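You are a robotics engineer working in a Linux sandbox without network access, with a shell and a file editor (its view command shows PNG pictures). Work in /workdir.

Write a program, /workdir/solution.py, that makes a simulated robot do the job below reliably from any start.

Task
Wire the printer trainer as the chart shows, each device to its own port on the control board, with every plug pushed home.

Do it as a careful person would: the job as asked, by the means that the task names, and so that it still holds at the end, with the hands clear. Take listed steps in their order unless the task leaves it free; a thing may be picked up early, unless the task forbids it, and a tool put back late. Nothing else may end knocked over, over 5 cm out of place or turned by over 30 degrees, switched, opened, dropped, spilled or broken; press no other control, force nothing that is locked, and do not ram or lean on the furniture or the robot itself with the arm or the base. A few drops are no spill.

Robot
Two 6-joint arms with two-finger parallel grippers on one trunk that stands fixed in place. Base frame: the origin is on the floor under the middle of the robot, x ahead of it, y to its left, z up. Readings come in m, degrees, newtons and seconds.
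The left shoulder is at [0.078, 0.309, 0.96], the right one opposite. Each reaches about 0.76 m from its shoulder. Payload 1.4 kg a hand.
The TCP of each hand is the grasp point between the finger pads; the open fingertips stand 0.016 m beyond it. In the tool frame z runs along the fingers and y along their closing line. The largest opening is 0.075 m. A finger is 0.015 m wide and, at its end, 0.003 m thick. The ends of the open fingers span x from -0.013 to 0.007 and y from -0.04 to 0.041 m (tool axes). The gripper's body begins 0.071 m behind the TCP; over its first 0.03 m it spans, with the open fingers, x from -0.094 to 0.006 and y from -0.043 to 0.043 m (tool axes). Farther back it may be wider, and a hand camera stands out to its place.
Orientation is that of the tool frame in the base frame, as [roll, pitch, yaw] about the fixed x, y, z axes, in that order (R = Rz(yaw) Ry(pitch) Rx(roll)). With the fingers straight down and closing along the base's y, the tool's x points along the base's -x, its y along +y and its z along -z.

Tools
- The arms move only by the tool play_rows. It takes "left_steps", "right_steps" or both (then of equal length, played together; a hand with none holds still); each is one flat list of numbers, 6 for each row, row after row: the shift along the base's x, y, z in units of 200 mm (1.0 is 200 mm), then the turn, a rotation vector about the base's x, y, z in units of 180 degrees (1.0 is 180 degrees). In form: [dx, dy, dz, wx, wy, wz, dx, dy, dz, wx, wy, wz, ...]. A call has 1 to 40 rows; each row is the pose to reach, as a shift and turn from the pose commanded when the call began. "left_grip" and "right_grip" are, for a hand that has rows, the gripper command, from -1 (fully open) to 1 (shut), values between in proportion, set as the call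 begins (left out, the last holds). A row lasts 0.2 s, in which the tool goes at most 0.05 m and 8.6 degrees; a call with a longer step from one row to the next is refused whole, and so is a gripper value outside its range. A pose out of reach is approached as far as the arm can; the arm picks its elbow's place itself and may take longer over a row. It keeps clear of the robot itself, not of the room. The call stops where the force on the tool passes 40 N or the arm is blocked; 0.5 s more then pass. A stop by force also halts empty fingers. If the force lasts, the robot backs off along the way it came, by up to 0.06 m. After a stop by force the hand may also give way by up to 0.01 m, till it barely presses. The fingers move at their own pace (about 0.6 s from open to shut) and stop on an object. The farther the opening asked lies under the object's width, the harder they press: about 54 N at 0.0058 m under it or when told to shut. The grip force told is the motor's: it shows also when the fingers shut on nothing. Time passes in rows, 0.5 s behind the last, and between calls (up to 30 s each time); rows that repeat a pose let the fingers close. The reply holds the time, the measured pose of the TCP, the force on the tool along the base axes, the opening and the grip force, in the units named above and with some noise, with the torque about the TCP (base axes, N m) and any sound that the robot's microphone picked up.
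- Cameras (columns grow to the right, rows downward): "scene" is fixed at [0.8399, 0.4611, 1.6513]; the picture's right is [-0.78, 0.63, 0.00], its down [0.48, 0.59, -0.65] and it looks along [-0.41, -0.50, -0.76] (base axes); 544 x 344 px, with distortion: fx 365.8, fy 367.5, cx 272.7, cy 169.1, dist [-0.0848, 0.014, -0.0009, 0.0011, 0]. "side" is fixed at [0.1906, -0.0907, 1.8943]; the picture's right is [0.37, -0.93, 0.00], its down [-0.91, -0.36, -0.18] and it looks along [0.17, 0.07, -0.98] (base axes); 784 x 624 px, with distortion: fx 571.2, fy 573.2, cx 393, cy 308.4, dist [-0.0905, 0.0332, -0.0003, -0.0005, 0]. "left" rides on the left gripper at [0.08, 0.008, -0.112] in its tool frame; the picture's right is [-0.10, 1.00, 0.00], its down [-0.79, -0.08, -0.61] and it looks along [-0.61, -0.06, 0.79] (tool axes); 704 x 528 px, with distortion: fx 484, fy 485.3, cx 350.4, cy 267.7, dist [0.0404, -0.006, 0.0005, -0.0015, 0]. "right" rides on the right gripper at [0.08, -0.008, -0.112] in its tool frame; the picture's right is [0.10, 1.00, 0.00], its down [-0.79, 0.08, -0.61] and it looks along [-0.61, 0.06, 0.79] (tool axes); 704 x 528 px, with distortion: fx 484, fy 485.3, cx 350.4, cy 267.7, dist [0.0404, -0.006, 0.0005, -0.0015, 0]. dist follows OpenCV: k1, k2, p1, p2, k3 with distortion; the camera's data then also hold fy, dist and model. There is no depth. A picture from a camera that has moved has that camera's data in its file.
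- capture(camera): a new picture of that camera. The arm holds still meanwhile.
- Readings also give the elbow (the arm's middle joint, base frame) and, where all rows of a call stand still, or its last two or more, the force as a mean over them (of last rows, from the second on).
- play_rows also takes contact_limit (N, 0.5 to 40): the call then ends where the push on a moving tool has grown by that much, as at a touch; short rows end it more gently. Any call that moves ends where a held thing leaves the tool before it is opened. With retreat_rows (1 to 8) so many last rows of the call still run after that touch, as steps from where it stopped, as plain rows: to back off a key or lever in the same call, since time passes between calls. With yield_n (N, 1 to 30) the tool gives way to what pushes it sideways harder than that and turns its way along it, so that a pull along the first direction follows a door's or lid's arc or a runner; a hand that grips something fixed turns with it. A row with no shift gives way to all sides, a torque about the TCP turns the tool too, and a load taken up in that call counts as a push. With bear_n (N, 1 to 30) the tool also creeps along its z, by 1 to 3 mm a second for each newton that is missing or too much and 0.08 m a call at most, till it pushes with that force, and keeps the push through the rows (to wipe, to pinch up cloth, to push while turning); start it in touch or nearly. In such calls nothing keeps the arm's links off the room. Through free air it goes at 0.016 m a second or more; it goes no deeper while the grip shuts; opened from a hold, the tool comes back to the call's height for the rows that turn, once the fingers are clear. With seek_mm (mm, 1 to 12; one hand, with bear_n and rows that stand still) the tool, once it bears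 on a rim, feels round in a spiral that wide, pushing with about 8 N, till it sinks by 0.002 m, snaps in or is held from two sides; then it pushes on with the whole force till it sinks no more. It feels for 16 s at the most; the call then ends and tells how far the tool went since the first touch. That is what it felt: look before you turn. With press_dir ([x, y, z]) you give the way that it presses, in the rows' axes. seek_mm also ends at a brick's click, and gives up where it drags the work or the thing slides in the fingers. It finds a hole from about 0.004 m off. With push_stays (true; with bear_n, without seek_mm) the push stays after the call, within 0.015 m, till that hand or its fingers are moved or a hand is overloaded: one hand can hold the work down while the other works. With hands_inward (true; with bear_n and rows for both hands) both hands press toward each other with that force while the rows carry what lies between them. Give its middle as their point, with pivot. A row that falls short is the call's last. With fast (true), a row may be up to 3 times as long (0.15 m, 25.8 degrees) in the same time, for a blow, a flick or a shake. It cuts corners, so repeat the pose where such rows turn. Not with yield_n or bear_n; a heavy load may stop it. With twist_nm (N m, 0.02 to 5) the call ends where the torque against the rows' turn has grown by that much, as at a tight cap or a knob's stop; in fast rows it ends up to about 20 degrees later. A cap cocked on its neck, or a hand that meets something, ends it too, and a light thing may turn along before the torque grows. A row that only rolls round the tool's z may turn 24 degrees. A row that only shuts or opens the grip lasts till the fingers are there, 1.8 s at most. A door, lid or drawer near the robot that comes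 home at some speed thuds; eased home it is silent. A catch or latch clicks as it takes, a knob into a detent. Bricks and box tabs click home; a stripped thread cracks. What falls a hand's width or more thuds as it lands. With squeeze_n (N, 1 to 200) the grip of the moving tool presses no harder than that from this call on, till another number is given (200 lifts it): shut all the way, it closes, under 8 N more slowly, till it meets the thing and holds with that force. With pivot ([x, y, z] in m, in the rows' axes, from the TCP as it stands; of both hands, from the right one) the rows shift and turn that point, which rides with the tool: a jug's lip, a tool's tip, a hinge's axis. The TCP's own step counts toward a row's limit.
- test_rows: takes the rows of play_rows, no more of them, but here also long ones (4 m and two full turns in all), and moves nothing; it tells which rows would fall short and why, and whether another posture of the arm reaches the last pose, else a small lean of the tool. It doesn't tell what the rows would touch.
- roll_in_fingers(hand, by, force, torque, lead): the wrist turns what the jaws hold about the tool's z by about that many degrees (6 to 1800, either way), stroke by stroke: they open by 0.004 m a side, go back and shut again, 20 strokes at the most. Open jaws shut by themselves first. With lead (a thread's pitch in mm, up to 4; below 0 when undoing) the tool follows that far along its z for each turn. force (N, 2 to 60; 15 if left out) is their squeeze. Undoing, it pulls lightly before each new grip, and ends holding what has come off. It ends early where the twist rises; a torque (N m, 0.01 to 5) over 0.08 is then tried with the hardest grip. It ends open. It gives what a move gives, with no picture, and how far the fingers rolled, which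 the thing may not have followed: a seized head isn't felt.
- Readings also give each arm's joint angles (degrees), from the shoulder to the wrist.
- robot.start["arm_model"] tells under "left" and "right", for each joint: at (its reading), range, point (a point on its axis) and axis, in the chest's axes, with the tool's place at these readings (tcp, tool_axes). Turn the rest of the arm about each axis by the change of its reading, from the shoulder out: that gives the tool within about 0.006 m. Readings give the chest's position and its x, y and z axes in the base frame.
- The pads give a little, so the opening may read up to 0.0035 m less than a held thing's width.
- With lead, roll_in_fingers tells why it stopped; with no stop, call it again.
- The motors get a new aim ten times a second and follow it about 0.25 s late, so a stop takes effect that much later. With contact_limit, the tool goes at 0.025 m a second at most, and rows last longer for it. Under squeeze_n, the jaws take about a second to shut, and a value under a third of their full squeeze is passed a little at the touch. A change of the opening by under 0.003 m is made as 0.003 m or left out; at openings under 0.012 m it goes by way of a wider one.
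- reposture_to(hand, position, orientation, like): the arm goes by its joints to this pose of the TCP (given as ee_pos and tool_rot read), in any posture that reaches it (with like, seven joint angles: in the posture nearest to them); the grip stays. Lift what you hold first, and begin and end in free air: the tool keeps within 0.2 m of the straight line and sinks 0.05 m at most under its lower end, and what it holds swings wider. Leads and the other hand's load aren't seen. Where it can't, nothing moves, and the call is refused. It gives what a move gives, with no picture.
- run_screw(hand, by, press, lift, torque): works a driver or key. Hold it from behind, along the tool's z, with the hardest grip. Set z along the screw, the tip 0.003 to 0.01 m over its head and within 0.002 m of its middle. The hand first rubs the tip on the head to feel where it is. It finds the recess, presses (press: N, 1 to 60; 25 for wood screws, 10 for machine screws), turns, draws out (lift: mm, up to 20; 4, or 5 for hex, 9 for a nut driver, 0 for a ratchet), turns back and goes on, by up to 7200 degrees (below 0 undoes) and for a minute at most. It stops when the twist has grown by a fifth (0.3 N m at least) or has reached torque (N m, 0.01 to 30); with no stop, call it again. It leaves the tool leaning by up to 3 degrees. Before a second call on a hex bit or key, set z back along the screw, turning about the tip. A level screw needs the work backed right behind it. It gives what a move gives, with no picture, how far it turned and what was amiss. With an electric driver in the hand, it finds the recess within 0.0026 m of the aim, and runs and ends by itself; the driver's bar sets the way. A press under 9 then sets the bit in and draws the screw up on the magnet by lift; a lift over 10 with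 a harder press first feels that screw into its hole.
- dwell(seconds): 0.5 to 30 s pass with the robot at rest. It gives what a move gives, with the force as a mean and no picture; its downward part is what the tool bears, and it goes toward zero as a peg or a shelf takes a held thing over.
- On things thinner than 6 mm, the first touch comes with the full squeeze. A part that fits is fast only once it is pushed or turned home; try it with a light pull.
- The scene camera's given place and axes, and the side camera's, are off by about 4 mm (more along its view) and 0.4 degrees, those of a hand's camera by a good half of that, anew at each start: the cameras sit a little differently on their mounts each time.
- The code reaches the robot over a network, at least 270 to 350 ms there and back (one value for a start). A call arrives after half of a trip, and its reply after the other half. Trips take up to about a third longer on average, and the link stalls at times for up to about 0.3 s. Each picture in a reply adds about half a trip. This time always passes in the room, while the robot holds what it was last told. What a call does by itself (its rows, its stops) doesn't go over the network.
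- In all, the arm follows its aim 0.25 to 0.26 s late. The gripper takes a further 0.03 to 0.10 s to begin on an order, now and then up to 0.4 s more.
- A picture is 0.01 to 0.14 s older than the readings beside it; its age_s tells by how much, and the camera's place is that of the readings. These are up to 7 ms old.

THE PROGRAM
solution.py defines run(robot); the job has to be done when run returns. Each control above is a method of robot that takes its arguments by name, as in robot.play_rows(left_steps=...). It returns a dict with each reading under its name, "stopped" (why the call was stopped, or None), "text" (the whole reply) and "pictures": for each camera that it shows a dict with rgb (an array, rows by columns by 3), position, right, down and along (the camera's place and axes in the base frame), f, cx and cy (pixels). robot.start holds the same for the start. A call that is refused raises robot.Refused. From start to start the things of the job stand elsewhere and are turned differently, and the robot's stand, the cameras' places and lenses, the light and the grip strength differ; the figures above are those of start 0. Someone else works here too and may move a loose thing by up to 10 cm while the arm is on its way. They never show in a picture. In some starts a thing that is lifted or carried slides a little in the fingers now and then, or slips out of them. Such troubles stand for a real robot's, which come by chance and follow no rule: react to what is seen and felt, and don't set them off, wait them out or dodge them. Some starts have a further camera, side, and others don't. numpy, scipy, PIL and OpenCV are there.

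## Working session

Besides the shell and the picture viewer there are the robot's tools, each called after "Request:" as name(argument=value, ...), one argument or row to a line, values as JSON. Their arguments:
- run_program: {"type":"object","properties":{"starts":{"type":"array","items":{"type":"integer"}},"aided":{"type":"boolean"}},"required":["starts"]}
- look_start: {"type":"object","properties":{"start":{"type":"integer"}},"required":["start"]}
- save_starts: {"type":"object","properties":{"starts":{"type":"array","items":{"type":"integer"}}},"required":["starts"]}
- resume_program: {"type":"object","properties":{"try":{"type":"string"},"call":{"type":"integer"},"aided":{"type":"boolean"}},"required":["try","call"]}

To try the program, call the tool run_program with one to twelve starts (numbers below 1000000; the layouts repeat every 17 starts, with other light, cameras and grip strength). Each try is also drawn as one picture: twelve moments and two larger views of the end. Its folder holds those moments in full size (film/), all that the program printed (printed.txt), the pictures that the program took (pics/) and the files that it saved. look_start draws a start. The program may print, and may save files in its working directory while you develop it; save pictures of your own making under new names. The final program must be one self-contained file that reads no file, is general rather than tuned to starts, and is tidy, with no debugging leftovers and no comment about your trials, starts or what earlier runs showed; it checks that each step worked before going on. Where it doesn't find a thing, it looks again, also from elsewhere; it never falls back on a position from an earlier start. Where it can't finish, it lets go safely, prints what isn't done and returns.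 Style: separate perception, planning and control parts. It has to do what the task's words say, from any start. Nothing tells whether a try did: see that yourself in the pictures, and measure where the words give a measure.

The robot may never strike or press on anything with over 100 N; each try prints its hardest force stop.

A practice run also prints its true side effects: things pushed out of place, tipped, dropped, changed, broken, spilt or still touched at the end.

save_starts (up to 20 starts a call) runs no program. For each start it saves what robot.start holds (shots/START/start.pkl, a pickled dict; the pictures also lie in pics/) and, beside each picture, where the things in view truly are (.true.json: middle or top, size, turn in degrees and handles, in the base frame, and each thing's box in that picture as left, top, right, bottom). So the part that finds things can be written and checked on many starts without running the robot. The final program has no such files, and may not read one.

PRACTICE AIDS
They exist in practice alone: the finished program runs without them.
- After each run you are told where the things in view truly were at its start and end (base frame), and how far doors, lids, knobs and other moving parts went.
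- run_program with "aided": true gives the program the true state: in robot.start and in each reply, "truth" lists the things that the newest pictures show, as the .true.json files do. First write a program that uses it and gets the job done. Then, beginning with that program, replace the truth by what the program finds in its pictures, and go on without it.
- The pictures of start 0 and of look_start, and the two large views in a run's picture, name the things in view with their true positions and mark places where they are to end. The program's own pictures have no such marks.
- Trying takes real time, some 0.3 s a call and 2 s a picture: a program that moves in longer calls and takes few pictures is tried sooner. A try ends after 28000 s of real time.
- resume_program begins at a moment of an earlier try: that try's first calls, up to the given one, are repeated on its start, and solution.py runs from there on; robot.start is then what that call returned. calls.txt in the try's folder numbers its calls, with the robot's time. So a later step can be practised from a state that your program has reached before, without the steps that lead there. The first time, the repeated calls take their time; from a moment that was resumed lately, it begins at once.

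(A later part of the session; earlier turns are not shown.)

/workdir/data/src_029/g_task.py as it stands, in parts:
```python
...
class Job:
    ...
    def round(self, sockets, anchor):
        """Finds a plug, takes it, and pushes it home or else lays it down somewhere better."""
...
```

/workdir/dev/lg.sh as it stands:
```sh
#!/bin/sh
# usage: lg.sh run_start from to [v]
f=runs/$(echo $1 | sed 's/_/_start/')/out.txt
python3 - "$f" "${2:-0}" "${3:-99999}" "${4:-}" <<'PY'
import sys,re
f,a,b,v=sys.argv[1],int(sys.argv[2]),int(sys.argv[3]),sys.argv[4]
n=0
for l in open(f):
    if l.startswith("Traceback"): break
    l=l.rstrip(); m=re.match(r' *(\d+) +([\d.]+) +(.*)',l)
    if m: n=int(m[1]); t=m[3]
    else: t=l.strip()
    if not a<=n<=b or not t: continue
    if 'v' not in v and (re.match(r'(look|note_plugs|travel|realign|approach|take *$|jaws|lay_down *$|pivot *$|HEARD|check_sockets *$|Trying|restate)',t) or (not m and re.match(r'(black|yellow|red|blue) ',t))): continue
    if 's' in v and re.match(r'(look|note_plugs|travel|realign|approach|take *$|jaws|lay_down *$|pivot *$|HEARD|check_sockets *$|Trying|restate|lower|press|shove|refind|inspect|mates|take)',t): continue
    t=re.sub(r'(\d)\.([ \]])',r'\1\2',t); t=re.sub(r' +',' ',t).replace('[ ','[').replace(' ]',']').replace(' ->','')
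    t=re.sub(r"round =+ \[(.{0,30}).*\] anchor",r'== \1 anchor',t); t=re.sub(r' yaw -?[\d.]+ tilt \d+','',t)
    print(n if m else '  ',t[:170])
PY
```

```bash
cd /workdir; python3 - <<'E'
import pickle,numpy as np
O=pickle.load(open('data/reg.pkl','rb'))
for x in O:
    if np.linalg.norm(x['step'][:3])>.0022 or (x['s']<.6 and x['cnt']>11): print(x['name'][4:],x['n'],x['reg'],x['stack'][-1],'%.2f %.2f %d'%(x['s0'],x['s'],x['cnt']),(x['step'][:3]*1e3).round(1),end=' | ')
E
echo; for a in "029_4 72 84" "029_6 214 243" "029_5 150 180"; do sh dev/lg.sh $a | grep -v "press 2\|press 12\|press 3 .*x" | cut -c1-120; done
```

```text
1 109 True pivot 0.62 0.62 45 [ 0.5 -1.2  2.3] | 2 58 False pivot 0.03 1.00 44 [ 1.2 -1.5 -3.7] | 2 69 False gauge 0.00 1.00 26 [ 1.5 -3.5 -2. ] | 2 155 True approach 0.69 0.58 52 [-3.2  5.3  3.5] | 2 158 True approach 0.62 0.74 34 [-1.4  5.2  1.2] | 2 170 True round 0.98 0.97 313 [ 0.8  1.4 -1.9] | 2 197 True approach 0.60 0.58 19 [-0.1  3.   0. ] | 2 200 True approach 0.86 0.60 15 [-0.1  3.6  0.1] | 2 216 False pivot 0.00 1.00 23 [ 1.1 -1.9 -1.4] | 2 226 False gauge 0.13 1.00 24 [ 0.1 -2.3 -0.9] | 2 375 False gauge 0.17 1.00 24 [ 0.2 -2.2 -1. ] | 3 48 True approach 0.88 1.00 16 [ 3.1 -1.2  0.5] | 3 56 True take 0.89 0.95 20 [ 2.7 -1.1  0.4] | 3 60 False pivot 0.83 0.97 37 [ 3.4  2.4 -2.6] | 3 70 True gauge 0.81 1.00 21 [ 4.4  0.1 -0.8] | 3 76 True pivot 0.84 1.00 25 [ 3.5  0.4 -1.2] | 3 85 True gauge 0.84 1.00 26 [ 4.   0.4 -1.3] | 3 90 False insert 0.33 0.94 141 [2.6 1.7 0.1] | 3 103 False gauge 0.34 0.65 164 [2.9 2.3 0.3] | 3 108 False insert 0.36 0.97 147 [ 2.3  1.7 -0. ] | 3 126 True round 0.93 0.92 147 [ 0.5 -0.3 -2.5] | 3 128 True round 0.98 0.99 278 [ 0.8  0.8 -2.3] | 3 240 False pivot 0.14 0.65 195 [3.1 0.6 2.2] | 3 278 True pivot 0.87 0.87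 38 [ 0.9 -1.   2. ] | 4 46 False approach 0.00 0.95 22 [ 2.3 -2.3 -0.7] | 4 49 False approach 0.00 1.00 18 [ 2.6 -2.6 -0.8] | 4 58 False take 0.00 1.00 19 [ 1.6 -2.2 -0.5] | 4 72 False gauge 0.00 1.00 26 [ 0.9 -1.9 -1.1] | 4 318 False insert 0.29 0.92 92 [1.7 1.5 2.3] | 4 337 True approach 0.97 1.00 31 [ 2.3 -0.   1. ] | 4 348 True take 0.97 1.00 29 [ 2.8 -0.   1.1] | 4 352 False pivot 0.05 0.98 44 [ 1.4 -1.7  1. ] | 4 379 True approach 0.77 0.89 35 [2.2 0.  1.6] | 5 309 True round 0.94 0.94 268 [ 1.1 -0.  -2.1] | 6 105 True round 0.94 0.93 90 [-0.1  0.6  2.2] | 6 152 True insert 0.55 0.55 147 [-0.3 -0.3  0.1] | 6 214 True gauge 0.84 0.82 49 [-0.9 -0.8  2.3] | 6 252 True gauge 0.59 0.59 163 [0.4 0.9 0.4] | 
73 inspect hold [-4.8 -0.1 16.2] 27.3 G q0.71 tip [-88.8 219.9 0.6] gap 15.8 [err [-0.9 3.7 0.3]]
73 gauge hold [-4.8 -0.1 16.2] 27.3 G
77 inspect hold [-4.6 -0.3 16.2] 27.9 G q0.77 tip [-51.6 112.4 36.8] gap 15.8 [err [-0.1 2.2 -1.3]]
80 lower off [0 -0.1 0] F [-1.8 -1.4 0.6]
81 press 3 tip [-58.8 119.9 32.2]
82 shove 5.2 off [0.5 -1.1 3.6] [90 -28 0] F [-4.8 -1.7 6.9]
83 enter port X True [3.6 -4.3 -2.4] TRUE [1 -5 8]
215 inspect hold [-5.4 -0.3 18.8] 26.3 G q0.76 tip [-12.1 223.1 0.4] gap 15.8 [err [0.1 1 0.5]]
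215 gauge hold [-5.4 -0.3 18.8] 26.3 G
219 inspect hold [-5.5 -0.2 19.3] 28.4 G q0.66 tip [31 62 38.2] gap 16.1 [err [0.1 0.3 1]]
223 lower off [-0.2 -1.2 -2.7] F [-2.1 0.5 4.3]
224 press 3 tip [19.8 51.3 26.9]
225 shove 5.2 off [0 0.8 4.8] [-90 -30 0] F [5.8 -3.3 5.2]
226 enter X MOTOR True [2.9 -0.6 -0.6] TRUE [4 1 8]
   >> stopped in row 9 (left hand): the arm was blocked; the commanded pose is now the measured one []
   KEYS {'stopped in row 9 (left hand)': 'the arm was blocked; the commanded pose is now the measured one'}
228 !! press the left arm was stopped
235 inspect hold [-5.7 -0.3 19.8] 30.1 G q0.73 tip [23.1 63.6 30] gap 16.1 [err [-0.2 0.4 0.7]]
239 lower off [0.6 0.3 -2.7] F [-6.7 7 5.2]
240 press 3 tip [21.3 53.4 26.9]
241 shove 5.2 off [-0.7 -0 4.1] [-90 -30 0] F [4.9 -2.5 6.5]
242 enter X MOTOR True [3.8 1.3 -1.2] TRUE [5 3 8]
   >> stopped in row 8 (left hand): the arm was blocked; the commanded pose is now the measured one []
   KEYS {'stopped in row 8 (left hand)': 'the arm was blocked; the commanded pose is now the measured one'}
150 shove 0.0 off [-4.4 1.6 12.5] [75 -1 2] F [-3.2 2.5 8.7]
150 sink 18 True
152 inspect hold [-11.6 0.1 18.2] 34.5 G q0.74 tip [-33.9 220.4 0.8] gap 15.9 [err [0.1 1.8 -0.1]]
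152 gauge hold [-11.6 0.1 18.2] 34.5 G
156 inspect hold [-11.5 0.2 18.2] 34.2 G q0.69 tip [-53.1 128.2 39.7] gap 15.9 [err [-0.5 -1.4 -0.3]]
159 lower off [-1 0.6 -1.3] F [-3.1 2.5 2.5]
160 press 3 tip [-58.4 121.5 33.9]
161 shove 5.2 off [-5.3 -2.6 4.4] [-90 -36 -0] F [-0.8 0.7 9.7]
162 enter port X True [-1.8 1.2 0.3] TRUE [-1 4 8]
   >> stopped in row 10 (left hand): the arm was blocked; the commanded pose is now the measured one []
   KEYS {'stops so far': '1', 'stopped in row 10 (left hand)': 'the arm was blocked; the commanded pose is now the measu
164 !! press the left arm was stopped
171 inspect hold [-11.5 0.1 18.1] 34.0 G q0.68 tip [-51.1 126.4 41] gap 15.9 [err [-0.7 -0.9 0]]
175 lower off [-1.9 -0.3 -1.6] F [0 1.2 1.2]
176 press 3 tip [-62.4 117.2 32.7]
177 shove 5.2 off [-0.5 -1.4 3.4] [-90 -35 0] F [1.2 1 9.1]
178 enter port X True [-0.7 -1.5 -2.1] TRUE [0 1 6]
   >> stopped in row 10 (left hand): the arm was blocked; the commanded pose is now the measured one []
180 !! press the left arm was stoppedTraceback (most recent call last):
  File "<stdin>", line 4, in <module>
IndexError: list index out of range
```

```bash
cd /workdir; grep -l seek_mm dev/*.py runs/*/solution.py 2>/dev/null | head -5; cat dev/hc.py; for a in "029_1 305 347" "029_8 186 226" "029_6 108 158"; do sh dev/lg.sh $a | grep -v "refind\|lower\|press\|sink\|take" | cut -c1-125; done
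```

```text
dev/e7.py
runs/010_start0/solution.py
runs/023_start0/solution.py
runs/023_start1/solution.py
runs/023_start4/solution.py
# in-hand crops: hc.py run n n ... ; red = fitted hold (from the next log entry), green = truth
exec(open('/workdir/dev/t21.py').read().split("if __name__=='__main__':\n    ims")[0].replace("__name__=='__main__'","False"))
ims=[]
for a in sys.argv[1:]:
    if '_' in a: R=RunLog(a); name=a; continue
    n=int(a); v=R.view(n); nxt=R.L[R.idx[n]+1]; H=Hold(*nxt['hold']) if nxt['hold'] else R.hold(n); t=true_frame(R,n)
    c=v.project(carry(v.tool,[[2*MM,0,15*MM]]))[0].astype(int); K=3; a=c-[50,75]
    im=cv2.resize((255*np.clip(v.rgb/v.white*.9,0,1)**.55).astype(np.uint8)[a[1]:a[1]+140,a[0]:a[0]+100],None,fx=K,fy=K,interpolation=cv2.INTER_CUBIC)
    for box in (body_box(H.colour),nose_box(H.colour)):
        for p in (v.project(carry(v.tool@H.frame(),corners(*box)))-a+.5)*K-.5: cv2.circle(im,tuple(np.round(p).astype(int)),2,(255,0,0),-1)
    cv2.putText(im,'%s %d fit %.0f %s'%(name,n,H.angle/DEG,(H.middle*1e3).round()[::2]),(3,14),0,.45,(255,255,0),1)
    if t: cv2.putText(im,'true %s %s'%(np.round(np.array(t[1])/DEG),(t[0]*1e3).round()[::2]),(3,30),0,.45,(255,255,0),1)
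    ims.append(im)
sheet('/workdir/pics/m1.png',[ims[i:i+5] for i in range(0,len(ims),5)])
306 mates ([[-99.0, 1.0, 1.32, 345.95], [-99.0, 1.0, 0.624, 318.41], [-99.0, 0.0, 104.547, 196.661], [-99.0, 1.0, 1.177, 323.
308 mates ([[-99.0, 1.0, 1.32, 345.95], [-99.0, 1.0, 0.624, 318.41], [-1.459, 0.0, 104.547, 196.661], [-99.0, 1.0, 1.177, 323
310 mates ([[4.003, 0.0, 104.959, 196.257], [-99.0, 1.0, 1.32, 345.95], [-99.0, 1.0, 0.624, 318.41], [-99.0, 1.0, 1.177, 323.
310 choose_grasp right [-11 -110 22] cost 4.6 [81 -5 -15] hold [2.7 0 10.9] 96.4 side open 26
323 inspect hold [5.3 1.2 12.3] 96.1 side q0.58 tip [-15.9 -128.8 49.3] gap 10.8 [err [1.1 2.9 -1.9]]
327 inspect hold [5.3 1.1 12] 95.3 side q0.54 tip [-32.2 -132.8 21.3] gap 10.8 [err [3.4 0.4 -0.9]]
328 shove 3.5 off [8.2 4 6.9] [-0 -37 1] F [3.4 1.2 7.7]
328 feel_corner [9.2 0 -1.8] wall [-35 -135 12]
330 shove 4.0 off [-5 3.7 1.9] [0 -34 1] F [1 0.2 5.8]
331 shove 3.0 off [-3.6 -1.4 4.1] [0 -32 -0] F [0.9 0.2 6]
332 shove 2.4 off [-3.1 -0.4 3.9] [-0 -20 -0] F [-1.2 -0.2 4.5]
333 shove 2.2 off [-12.8 0.6 6.9] [0 1 -0] F [0.6 0.4 3.9]
333 swivel goal 24 hold [-15.5 1.1 19.1] -5.7 side
336 shove 0.0 off [-3.9 -1.6 16.4] [0 1 -1] F [8.1 2.6 12.5]
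338 inspect hold [-3.9 1.3 21.9] 22.7 side G q0.45 tip [-24.8 -132.6 13.4] gap 11.0 [err [5.3 0.6 -5.1]]
338 gauge hold [-3.9 1.3 21.9] 22.7 side G
342 inspect hold [-4 2.2 21.8] 22.6 side G q0.35 tip [12.7 -107.7 28.3] gap 11.0 [err [6.6 2.2 -2.7]]
346 enter Y MOTOR False [-15.8 -3.4 -16] TRUE [-18 -11 -6]
187 mates ([[-99.0, 0.0, 16.099, 112.188], [-99.0, 1.0, 3.516, 198.22], [-99.0, 1.0, 1.913, 211.098]], [0])
187 choose_grasp right [-104 218 9] cost 8.4 [43 5 0] hold [2.5 0 9.4] 85.2 side open 26
202 inspect hold [7.1 0.3 12] 84.3 side q0.56 tip [-122.2 203.6 39.2] gap 11.0 [err [0.9 1.8 -3.6]]
206 inspect hold [8.9 -0 13] 83.7 side q0.27 tip [-60.2 215 11] gap 11.0 [err [-1.3 4.4 -3]]
207 shove 3.5 off [-3.3 4 4.1] [90 -36 1] F [5.5 1.3 7.6]
207 feel_corner [0 4.4 -4.3] wall [-60 200 0]
209 shove 4.0 off [-1.2 -1.1 4.6] [90 -35 0] F [-0.7 1.5 6.8]
210 shove 3.8 off [4.3 -4.5 5.5] [89 -31 -0] F [0 1.9 5.6]
211 shove 2.2 off [5 2.8 6.3] [90 -12 -2] F [1 3 4.9]
212 shove 2.7 off [-0.3 -14.9 4.5] [89 -2 0] F [1.2 1.6 4.6]
212 swivel goal 24 hold [-13.2 -0 24.2] -3.3 side
215 shove 0.0 off [-1.1 -2.5 10.7] [88 -2 -1] F [1.8 0.7 8.6]
217 inspect hold [-5.1 0.5 20] 32.1 side G q0.37 tip [-57.1 209.3 2.1] gap 11.0 [err [-1.1 6.2 -5.3]]
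217 gauge hold [-5.1 0.5 20] 32.1 side G
221 inspect hold [-6.8 0.4 18.9] 31.2 side G q0.31 tip [17.3 55 32.7] gap 11.0 [err [9.8 0.8 -2.2]]
225 enter X MOTOR False [0.2 -19.4 -8.8] TRUE [-6 -24 1]
118 inspect hold [1.7 -0.5 12.8] 79.7 side G q0.59 tip [-11 229.5 44.2] gap 10.8 [err [-0.4 -0.7 -0.1]]
122 inspect hold [1.6 -0.5 12.7] 79.3 side G q0.42 tip [-23.3 135.4 22.3] gap 10.8 [err [0.3 0.3 0.1]]
123 shove 3.5 off [3.2 -0.7 6.8] [0 -37 0] F [2.6 -0.7 7.8]
123 feel_corner [3.8 0 -1.6] wall [-35 135 12]
125 shove 4.0 off [-1.1 0.3 3.1] [0 -36 0] F [3.5 0.1 6.5]
126 shove 3.8 off [0.8 0.5 5.8] [0 -28 -1] F [1.8 2.2 6.1]
127 shove 4.1 off [-0.1 -1.4 6.9] [0 -27 -1] F [2.9 -0.3 6]
128 shove 2.2 off [-3.5 -0.7 6.7] [0 -14 -1] F [1.9 -0.9 5.2]
128 swivel goal 30 hold [-5.6 -0.5 17.9] 32.3 side
131 shove 0.0 off [-3.9 2.3 5] [1 -14 -0] F [-1.1 0.1 9]
132 shove 0.0 off [0.3 0 16.1] [1 -14 -1] F [0.3 -1.8 14.7]
134 inspect hold [1.4 -0.4 11.2] 72.1 side G q0.42 tip [-29.5 137.3 16] gap 10.8 [err [-0.3 0.6 1.6]]
134 gauge hold [1.4 -0.4 11.2] 72.1 side G
138 inspect hold [1.4 -0.2 11.8] 74.0 side G q0.43 tip [-26.2 94.7 16.7] gap 10.8 [err [-0.6 0.5 1.5]]
139 shove 3.5 off [3.4 2.2 7.7] [0 -34 1] F [2.8 0.4 9.7]
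139 feel_corner [4 0 -0.8] wall [-35 90 12]
141 shove 4.0 off [-3.3 2.1 2.6] [-0 -32 1] F [1 0.4 7.2]
142 shove 2.2 off [0.9 0.2 1.9] [1 -17 -0] F [1.9 0 3.8]
143 shove 2.4 off [-14.8 3.8 2.9] [0 -4 1] F [-0.2 0.4 5.9]
143 swivel goal 30 hold [-9.9 -0.2 17.4] 1.0 side
146 shove 0.0 off [-4.6 4.4 9.5] [0 -3 1] F [0.2 0.3 9.3]
148 inspect hold [-8.9 -0.8 13.5] 30.3 side G q0.45 tip [-24.7 100.3 13.7] gap 10.8 [err [10.4 0 -0.2]]
148 gauge hold [-8.9 -0.8 13.5] 30.3 side G
152 inspect hold [-6.7 -0.8 15.3] 30.1 side G q0.30 tip [11.4 69.6 18.7] gap 10.8 [err [9.1 -0.3 -0.5]]
157 enter X MOTOR False [-13.6 13.7 -11.3] TRUE [-18 7 -3]
```

```bash
cd /workdir; cat src/c_plugs.py
```

```text
# ---------------------------------------------------------------------------------------- colours

def plate_white(view):
    """Colour of the blank plate in this picture; None if too little of it shows."""
    blank = np.r_[grid(np.arange(-120, 0, 10), [-185, -170, -160, 160, 190], [12]),
                  grid([-24, -14], np.arange(-190, 191, 10), [12])] * MM
    pixels = view.project(blank)
    pixels = pixels[sample(view.clear, pixels) > 0.99]
    if len(pixels) < 12:
        return None
    colours = sample(view.rgb.astype(np.float32), pixels)
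    return np.median(colours[colours[:, 0] >= np.median(colours[:, 0])], 0)


def colour_maps(view, white):
    """How far each pixel has the colour of each lead, or of a plug's nose (packed)."""
    rgb = blurred(view.rgb, 0.7) / white.astype(np.float32)
    value = rgb.max(-1)
    around = cv2.blur(cv2.morphologyEx(value, cv2.MORPH_CLOSE, np.ones((61, 61), np.uint8)), (15, 15))
    red, green, blue = np.moveaxis(np.log(blurred(rgb, 0.6) + 0.03), -1, 0)
    tint = np.maximum(np.maximum(abs(red - green), abs(green - blue)), abs(red - blue))
    maps = {'black': ramp(value / np.clip(around, 0.42, 0.72), 0.75, 0.45) * ramp(tint, 0.5, 0.25),
            'red': ramp(red - green, 0.25, 0.8) * ramp(blue - green, 0.35, 0.2) * ramp(green - blue, 0.7, 0.4),
            'yellow': ramp(green - blue, 0.3, 1.0) * ramp(red - green, 0.6, 0.4) * ramp(red - green, -0.2, -0.05),
            'blue': ramp(blue - red, 0.25, 0.8) * ramp(blue - green, 0.05, 0.25)}
    ground = cv2.medianBlur(np.clip(value[::2, ::2] * 128, 0, 255).astype(np.uint8), 41) / np.float32(128)
    ground = np.clip(cv2.resize(ground, value.shape[::-1]), 0.45, 0.8)
    maps['nose'] = (0.5 * ramp(value / ground, 0.6, 0.9) + 0.5 * ramp(value / ground, 1.0, 1.3)) * ramp(tint, 0.5, 0.3)
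    return {kind: packed(share) for kind, share in maps.items()}


class Evidence:
    """What a picture says for and against leads (-1 to 1), given the things that hide or resemble them."""

    def __init__(self, view, white, scene):
        self.view, self.white, self.eye = view, white, view.pose[:3, 3]
        self.colours = colour_maps(view, white)
        shading = blurred(view.rgb, 0.7) / white.astype(np.float32)
        self.shading, self.shade = packed(shading / 1.5), packed(np.sqrt(blurred(shading.max(-1), 1.2)) / 1.5)
        self.cover = packed(np.ones(view.clear.shape))  # distance of the nearest standing thing
        beyond, on_plate = self.grounds(scene)
        self.alike = {colour: beyond.copy() for colour in COLOURS} | {'nose': beyond | on_plate}
        for solid, colour in scene.solids()[2:]:
            depths = (solid - self.eye) @ view.pose[:3, 2]
            if depths.min() > 0.01:
                mask = view.outline([solid], margin=3)
                self.cover[mask] = np.minimum(self.cover[mask], packed(depths.mean()))
                self.alike[colour or 'nose'] |= mask
        self.layers = {}

    def grounds(self, scene):
        """Masks of the pixels that show the chart or something off the table, and of those on the plate."""
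        rows, columns = np.mgrid[2:self.cover.shape[0]:4, 2:self.cover.shape[1]:4]
        pixels = np.c_[columns.ravel(), rows.ravel()]

        def on(box, margin=0.0):
            return within(self.view.at_height(pixels, box[1, 2]), box, margin)

        beyond = ~on(TABLE, 3 * MM)
        if scene.chart is not None:
            eye, rays = carry(inv(scene.chart), [self.eye])[0], self.view.rays(pixels) @ scene.chart[:3, :3]
            reach = -eye[0] / rays[:, 0]
            hits = eye[1:] + reach[:, None] * rays[:, 1:] - [0, CHART_SIZE[1] / 2]
            beyond |= (reach > 0) & (abs(hits) < CHART_SIZE / 2 + 5 * MM).all(1)
        return [cv2.resize(mask.reshape(rows.shape).astype(np.uint8), self.cover.shape[::-1]) > 0
                for mask in (beyond, on(PLATE) & ~on(BOARD))]

    def without(self, plugs):
        """The evidence that is left when these plugs are accounted for."""
        rest = copy.copy(self)
        solids = [np.r_[plug.solid(), carry(plug.frame, corners(*BOOT_BOX))] for plug in plugs if self.shows(plug.middle())]
        taken = self.view.outline(solids, margin=2)
        rest.alike, rest.layers = {colour: mask | taken for colour, mask in self.alike.items()}, {}
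        return rest

    def votes(self, colour):
        return np.minimum(self.colours[colour] / np.float32(127) - 1, 1 - np.float32(0.85) * self.alike[colour]) * self.view.clear

    def clutter(self):
        """Where any lead shows, with a rim round it."""
        if 'clutter' not in self.layers:
            votes = np.max([self.votes(colour) for colour in COLOURS], 0)
            self.layers['clutter'] = cv2.dilate(packed(ramp(votes, 0.2, 0.8)), np.ones((7, 7), np.uint8))
        return self.layers['clutter']

    def steps(self, colour):
        """The shading, with how far an edge at each pixel counts for a plug of the colour."""
        if ('steps', colour) not in self.layers:
            self.layers['steps', colour] = np.dstack([self.shading, packed(self.view.clear * (1 - 0.6 * self.alike[colour]))])
        return self.layers['steps', colour]

    def read(self, colour, local):
        """Votes for the colour, a nose and a boot at points of the camera's frame; none is against a hidden point."""
        if colour not in self.layers:
            votes = blurred(np.dstack([self.votes(kind) for kind in (colour, 'nose', 'black')]), 2)
            self.layers[colour] = np.dstack([packed(votes / 2 + 0.5), self.cover])
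        values = sample(self.layers[colour], self.view.pixels(local), 0.5)
        return np.maximum(2 * values[..., :-1] - 1, np.where(local[..., 2:] > values[..., -1:], 0, -1))

    def local(self, points):
        return (points - self.eye) @ self.view.pose[:3, :3]

    def shows(self, points):
        return sample(self.view.clear, self.view.project(points)) > 0.5


def climb(score, spread, rounds=10, count=160, start=None):
    """The step that scores best, found by drawing ever closer round the best of random steps."""
    generator = np.random.default_rng(0)
    best = middle = np.zeros(len(spread)) if start is None else start
    scatter = np.diag(np.square(spread))
    for _ in range(rounds):
        steps = np.r_[[best, middle], generator.multivariate_normal(middle, scatter, count, method='cholesky')]
        scores = score(steps)
        elite = steps[np.argsort(-scores)[:count // 8]]
        scatter = 0.25 * scatter + 0.75 * (elite - middle).T @ (elite - middle) / len(elite)
        best, middle = elite[0], elite.mean(0)
    return best, scores.max()


# ---------------------------------------------------------------------------------------- chart

def find_chart(sights):
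    """The chart's frame by its three coloured bars; None if they do not show."""
    along = np.linspace(*CHART_BAR_ENDS + [3 * MM, -3 * MM], 12)
    ys = np.r_[along, CHART_BAR_ENDS + [-12 * MM, 12 * MM]]
    weights = np.r_[np.ones(12), -2, -2] / 12

    def score(places, blur):
        frames, total = chart_frame(places), 0
        for colour, height in CHART_BARS.items():
            points = carry(frames, grid([0], ys, [height]))
            votes = sum(sample(cv2.GaussianBlur(s.colours[colour] * s.view.clear, (0, 0), blur), s.view.project(points)) for s in sights)
            total = total + np.sqrt(np.maximum(votes @ weights, 0))
        return total

    seeds = grid(np.arange(0.1, 0.34, 5 * MM), np.arange(-0.16, 0.161, 0.02), np.arange(-24, 25, 3) * DEG)
    start = seeds[score(seeds, 3).argmax()]
    place, value = climb(lambda places: score(places, 1.5), [4 * MM, 12 * MM, 2 * DEG], 6, start=start)
    return chart_frame(place) if value > 0.8 else None


# ---------------------------------------------------------------------------------------- plugs

def blocked(points, eyes, box):
    """Whether a box stands between points (n, m, 3) and their eyes (n, 3)."""
    inverse = 1 / (eyes[:, None] - points + np.float32(1e-9))
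    one, other = (box[0] - points) * inverse, (box[1] - points) * inverse
    enter, leave = np.minimum(one, other), np.maximum(one, other)
    enter = np.maximum(np.maximum(enter[..., 0], enter[..., 1]), enter[..., 2])
    return np.minimum(np.minimum(leave[..., 0], leave[..., 1]), leave[..., 2]) > np.maximum(enter, 0)


class Block:
    """A rounded box with sample points on the three faces and nine edges that show from its upper corner."""
    CORNERS = np.array([[1, 1], [1, -1], [-1, 1]])  # the inner edge and the two of the outline

    def __init__(self, box, radius, count, hiders):
        self.middle, self.half, self.radius = box.mean(0), (box[1] - box[0]) / 2, radius
        self.hiders = [hider.astype(np.float32) for hider in hiders]
        cells = (np.arange(count) * 2 + 1) / count - 1
        self.faces = np.concatenate([np.roll(grid([1], cells, cells), a, 1) for a in range(3)]) * self.half
        self.areas = 4 * self.half.prod() / self.half / count ** 2
        edges = np.array([[np.roll(grid(np.linspace(-0.8, 0.8, 5), [i], [j]), a, 1) for i, j in self.CORNERS] for a in range(3)])
        self.edges = edges * (self.half - radius)
        self.borders = (edges == 1).all(2)

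    def turned(self, points, eyes):
        """The points mirrored to the side of each eye, and which of them nothing hides."""
        points = (self.middle + np.sign(eyes - self.middle)[:, None] * points).astype(np.float32)
        return points, ~np.any([blocked(points, eyes, hider) for hider in self.hiders], 0)

    def patches(self, eyes):
        """Points on the faces, with the area that each stands for as seen from the eye."""
        points, shown = self.turned(self.faces, eyes)
        sight = eyes - self.middle
        slant = np.maximum(abs(sight) - self.half, 0) / norm(sight, axis=1, keepdims=True)
        return points, shown * np.repeat(slant * self.areas, len(self.faces) // 3, 1)

    def outlines(self, eyes):
        """Points on the edges (eyes, direction, corner, along, 3), and which of them show."""
        sight = abs(eyes - self.middle)
        bulge = np.zeros((len(eyes), 3, 3, 1, 3))
        for a in range(3):
            others = [(a + 1) % 3, (a + 2) % 3]
            bulge[:, a, :, 0][..., others] = unit(sight[:, others[::-1]])[:, None] * self.CORNERS
            bulge[:, a, 0, 0, others] = np.sqrt(0.5)
        points, shown = self.turned((self.edges + self.radius * bulge).reshape(len(eyes), -1, 3), eyes)
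        facing = ((sight > self.half)[:, None, None] & self.borders).any(-1)
        return points.reshape(-1, 3, 3, 5, 3), shown.reshape(-1, 3, 3, 5) & facing[..., None]


class PlugModel:
    """Scores poses of a plug against pictures."""
    TRAIL = (np.outer([22, 25.5, 30, 36], [0, 0, -1]) * MM).astype(np.float32)  # boot and first stretch of cable
    TRAIL_AREAS = np.array([35, 30, 30, 20]) * MM ** 2
    FULL_AREA, FULL_LENGTH = 450 * MM ** 2, 100 * MM

    def __init__(self, colour):
        self.colour = colour
        body, nose = body_box(colour), nose_box(colour)
        self.body, self.nose = Block(body, 1.1 * MM, 4, [nose, BOOT_BOX]), Block(nose, 0.5 * MM, 3, [body])
        self.corners = np.r_[corners(*body), corners(*nose)]

    def areas(self, sight, local, eyes, distance):
        """Votes of the faces less their unevenness, weighted by the room that they take up in the picture."""
        total = 0
        for kind, block in enumerate((self.body, self.nose)):
            points, areas = block.patches(eyes)
            points = carry(local, points)
            shade = 1.5 * sample(sight.shade, sight.view.pixels(points)).reshape(len(eyes), 3, -1)
            weights = areas.reshape(shade.shape) + 1e-12
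            uneven = abs(shade - np.average(shade, 2, weights)[..., None]).reshape(areas.shape)
            total = total + ((sight.read(self.colour, points)[..., kind] - ramp(uneven, 0.01, 0.1)) * areas).sum(1)
        trail = np.broadcast_to(self.TRAIL, (len(eyes), 4, 3))
        areas = self.TRAIL_AREAS * ~blocked(trail, eyes, self.nose.hiders[0]) * norm(unit(eyes)[:, :2], axis=1)[:, None]
        total = total + (sight.read(self.colour, carry(local, trail))[..., ::2].max(-1) * areas).sum(1)
        return total * (distance / norm(eyes - self.body.middle, axis=1)) ** 2 / self.FULL_AREA

    def edges(self, sight, local, eyes, masked):
        """Steps of brightness or colour across the edges."""
        total = 0
        for block in (self.body, self.nose):
            points, shown = block.outlines(eyes)
            if block is self.nose:
                shown &= points[..., 2] > 0.9 * MM
            pixels = sight.view.pixels(carry(local, points.reshape(len(eyes), -1, 3))).reshape(-1, 3, 3, 5, 2)
            along = pixels[..., -1, :] - pixels[..., 0, :]
            across = unit(along)[..., None, ::-1] * np.float32([1, -1])
            one, other = (sample(sight.steps(self.colour), pixels + side * across) for side in (1, -1))
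            step = norm(((one - other)[..., :3] * shown[..., None]).sum(-2), axis=-1) / np.maximum(shown.sum(-1), 1)
            weight = (shown * np.minimum(one[..., 3], other[..., 3]) if masked else shown).mean(-1)
            # An inner edge that falls together with the outline must not count twice.
            apart = abs(((pixels[:, :, 1:, 2] - pixels[:, :, :1, 2]) * across[:, :, :1, 0]).sum(-1))
            weight[:, :, 0] *= ramp(np.where(weight[:, :, 1:] > 0, apart, 9).min(-1), 2, 5)
            length = norm(along, axis=-1) * norm(eyes, axis=1)[:, None, None] / sight.view.lens[0, 0] / 0.7
            total = total + (np.log1p(75 * step) / 3.3 * weight * length).sum((1, 2))
        return total / self.FULL_LENGTH

    def score(self, frames, sights, around, edges=1.0, masked=True):
        """Sum over the pictures, each good for about one, of poses near a point."""
        total = 0
        for sight in sights:
            local = (inv(sight.view.pose) @ frames).astype(np.float32)
            eyes = -(local[:, None, :3, 3] @ local[:, :3, :3])[:, 0]
            total = total + self.areas(sight, local, eyes, norm(sight.eye - around))
            if edges:
                total = total + edges * self.edges(sight, local, eyes, masked)
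        return total / (1 + edges)


MODELS = {colour: PlugModel(colour) for colour in COLOURS}
PLUG_TURNS = np.concatenate([plug_turn(*grid(np.arange(count) / count * 2 * np.pi, [dip * DEG], np.arange(4) * np.pi / 4).T)
                             for dip, count in ((-65, 6), (-40, 12), (-18, 16), (0, 20), (18, 16), (40, 12), (62, 8), (85, 3))])


def resting(frames, model, relief):
    """Log prior of poses: a plug does not sink into things, and mostly lies flat on them."""
    heights = relief.clearance(carry(frames, model.corners))
    lowest, second_face = heights.min(1), np.sort(heights[:, :8], 1)[:, 3]
    return (-0.3 * ramp(-lowest, 0.5 * MM, 8 * MM) - 0.1 * ramp(lowest, 0.5 * MM, 6 * MM)
            - 0.05 * ramp(lowest, 0, 40 * MM) - 0.1 * ramp(second_face, 1 * MM, 6 * MM))


def refine_plug(colour, frame, sights, relief, spread=(2 * MM, 9 * DEG), rounds=8):
    """The plug that fits best near a pose."""
    model, back = MODELS[colour], pose([0, 0, BODY_LENGTH / 2])
    middle = frame @ inv(back)

    def score(steps):
        frames = nudged(middle, steps) @ back
        return model.score(frames, sights, middle[:3, 3]) + resting(frames, model, relief)

    step, value = climb(score, np.repeat(spread, 3), rounds, 120)
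    return Plug(colour, nudged(middle, step) @ back, value)


def realign_plug(plug, sight):
    """The plug shifted over the table to where this picture shows it; its quality is that in this picture."""
    def score(steps):
        frames = shifted(plug.frame, np.c_[steps, np.zeros(len(steps))])
        return MODELS[plug.colour].score(frames, [sight], plug.middle()) - 0.06 * np.log1p((norm(steps, axis=1) / (5 * MM)) ** 2)

    seeds = grid(*[np.arange(-36, 37, 3) * MM] * 2)
    step, value = climb(score, [2 * MM] * 2, 4, start=seeds[score(seeds).argmax()])
    return Plug(plug.colour, shifted(plug.frame, [*step, 0]), value)


def fit_plug(colour, middle, sights, relief):
    """The plug that fits best with its body about a point, however it is turned."""
    model, back = MODELS[colour], pose([0, 0, BODY_LENGTH / 2])
    middles = pose(middle, PLUG_TURNS)
    scores = model.score(middles @ back, sights, middle, edges=0)
    middles = np.repeat(middles[np.argsort(-scores)[:150]], 8, 0)
    frames = nudged(middles, np.random.default_rng(0).normal(0, np.repeat([2.5 * MM, 6 * DEG], 3), (1200, 6))) @ back
    scores = model.score(frames, sights, middle, edges=0) + resting(frames, model, relief)
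    fits = []
    for _ in range(4):
        best = frames[scores.argmax()]
        fits.append(refine_plug(colour, best, sights, relief, (1.5 * MM, 10 * DEG), 4))
        scores = np.where(frames[:, :3, 2] @ best[:3, 2] > 0.8, -9, scores)
    best = max(fits, key=lambda plug: plug.quality).frame
    return max((refine_plug(colour, best @ pose(turn=about(2, roll)), sights, relief, (1.2 * MM, 8 * DEG), 6)
                for roll in (0, np.pi / 3, -np.pi / 3)), key=lambda plug: plug.quality)


def blob_votes(sight, colour, points):
    """Whether a patch of the colour, as thick as a plug's body, shows at each point."""
    thickness = [cv2.distanceTransform(((sight.colours[colour] > packed(level)) & sight.view.clear).astype(np.uint8), cv2.DIST_L2, 3)
                 for level in (0.55, 0.15)]
    local = sight.local(points)
    pixels = sight.view.pixels(local)
    values = sample(np.dstack(thickness + [sight.alike[colour], sight.cover / np.float32(254)]), pixels)
    radii = values[:, :2] * local[:, 2:] / sight.view.lens[0, 0]
    votes = ((2 * ramp(radii, 1.5 * MM, 6 * MM) - 1) * (radii < 16 * MM) - [0, 0.25]).max(1)
    return np.clip(votes, np.where(local[:, 2] > values[:, 3], 0, -1), 1 - 0.8 * values[:, 2]) * sample(sight.view.clear, pixels)


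def showing_best(sights, point):
    """The few pictures that show a point from nearest."""
    return sorted((sight for sight in sights if sight.shows(point)), key=lambda sight: norm(sight.eye - point))[:5]


def find_plugs(colour, sights, points, relief, most):
    """Loose plugs of a colour with their bodies near some of the points, the surest first."""
    prior = -0.25 * ramp(relief.clearance(points), 7 * MM, 30 * MM)
    plugs, votes = [], sum(blob_votes(sight, colour, points) for sight in sights)
    for _ in range(most + 3):
        best = (votes + prior).argmax()
        if (votes + prior)[best] < 0.6 or len(plugs) == most:
            break
        showing = showing_best(sights, points[best])
        plug = fit_plug(colour, points[best], showing, relief)
        plug.total = (votes + prior)[best]; plug.views = len(showing)
        prior[norm(points - points[best], axis=1) < 10 * MM] = -9
        if plug.quality > 0.5 * len(showing) ** 0.8:
            plugs.append(plug)
            prior[norm(points - plug.middle(), axis=1) < 10 * MM] = -9
            sights = [sight.without([plug]) for sight in sights]
            votes = sum(blob_votes(sight, colour, points) for sight in sights)
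    return plugs


def resting_places(relief, low, high, height):
    """Points between two corners of the table, up to a height over what is below them."""
    step = 4 * MM
    low, high = np.maximum(low[:2], TABLE[0, :2]), np.minimum(high[:2], TABLE[1, :2])
    ground, heights = grid(np.arange(low[0], high[0], step), np.arange(low[1], high[1], step), [0]), np.arange(6 * MM, 0.1, step)
    below, above = np.nonzero((heights + relief.clearance(ground)[:, None] > 4 * MM)
                              & (heights + relief.clearance(ground, 20 * MM)[:, None] < height))
    return ground[below] + np.outer(heights[above], UP)


SEEMING = 3.5 * MM  # blur makes a held plug look this much farther away than it is


def fit_hold(hold, sight, spread, depth_spread, gap=None):
    """How a plug sits in the fingers, given how it is expected to; also the quality of the fit.

    One picture tells little of the distance: gap(frames) is how far the plug would be from what it has touched.
    """
    model, tool, spread = MODELS[hold.colour], sight.view.tool, np.array(spread)
    tip = carry(tool, [hold.tip()])[0]
    ray = unit(carry(tool, [hold.middle])[0] - sight.eye)

    def score(steps):
        frames = tool @ hold.frame(steps)
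        depth = (carry(frames, [[0, 0, NOSE_LENGTH]])[:, 0] - tip) @ ray
        doubt = ((steps / spread) ** 2).sum(1) + (depth / depth_spread) ** 2
        if gap is not None:
            doubt += np.log1p((gap(frames) / (0.7 * MM)) ** 2) * 6
        return model.score(shifted(frames, SEEMING * ray), [sight], tip, 2.5, masked=False) - doubt / 80

    seeds = np.random.default_rng(0).normal(0, spread, (3000, 4))
    scores, fits = score(seeds), []
    for _ in range(4):
        start = seeds[scores.argmax()]
        fits.append(climb(score, np.minimum(spread, [2 * MM, 0.5 * MM, 2 * MM, 5 * DEG]), 8, 100, start))
        scores[abs(seeds[:, 3] - start[3]) < spread[3] / 3] = -9
    step, quality = max(fits, key=lambda fit: fit[1])
    return hold.moved(step), quality


def follow_hold(hold, sight, gap=None):
    """How a plug sits in the fingers now, and the fit's quality.  It stays gauged unless it has slid."""
    fresh, quality = fit_hold(hold, sight, [7 * MM, 0.7 * MM, 7 * MM, 28 * DEG], (4 if gap is None else 10) * MM, gap)
    across = hold.angle > 40 * DEG  # across the line of sight, very different angles look alike
    if gap is None and (hold.gauged or across):
        kept, kept_quality = fit_hold(hold, sight, [2.5 * MM, 0.7 * MM, 2.5 * MM, 3 * DEG], 0.7 * MM)
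        if kept_quality > quality - (0.25 if across else 0.07):
            return replace(kept, gauged=hold.gauged and norm(kept.tip() - hold.tip()) < 3 * MM), kept_quality
    return replace(fresh, gauged=gap is not None), quality


def seated_quality(socket, sights):
    """How well the pictures show a plug in a socket, on average; None if none shows the socket."""
    frame = seated(socket)
    showing = showing_best(sights, plug_middle(frame))
    return MODELS[socket.colour].score(frame[None], showing, plug_middle(frame))[0] / len(showing) if showing else None
```

```bash
cd /workdir; python3 dev/hc.py 029_1 327 337 342 029_8 206 216 029_6 122 133 147 029_0 141 151 2>&1 | tail -3; sh dev/lg.sh 029_0 130 160 | grep -E "inspect|swivel|feel" | cut -c1-130;  grep -E "look ->" runs/029_start0/out.txt | awk '$1>130 && $1<165 {print $1}' | xargs
```

```text
  File "<string>", line 16, in view
  File "<string>", line 10, in entry
KeyError: 141
142 inspect hold [3.1 0.6 17.1] 70.6 side G q0.54 tip [-130.2 207.5 30.9] gap 10.9 [err [2.3 1.2 2.1]]
146 inspect hold [4 0.8 17.3] 68.9 side G q0.61 tip [-118.5 214.1 11.5] gap 10.9 [err [-1.5 2.8 1.2]]
147 feel_corner [0 1.8 -2.5] wall [-120 200 0]
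153 swivel goal 24 hold [-10.9 0.8 22.5] 8.9 side
158 inspect hold [-10 0.6 21.1] 18.2 side G q0.55 tip [-118.6 217.6 1.3] gap 10.9 [err [-0.7 1.4 -0]]
132 135 142 146 157 162
```

```bash
cd /workdir; python3 dev/hc.py 029_1 327 337 342 029_8 206 216 029_6 122 133 147 029_0 146 157 2>&1 | tail -3
```

```text
(no output)
```

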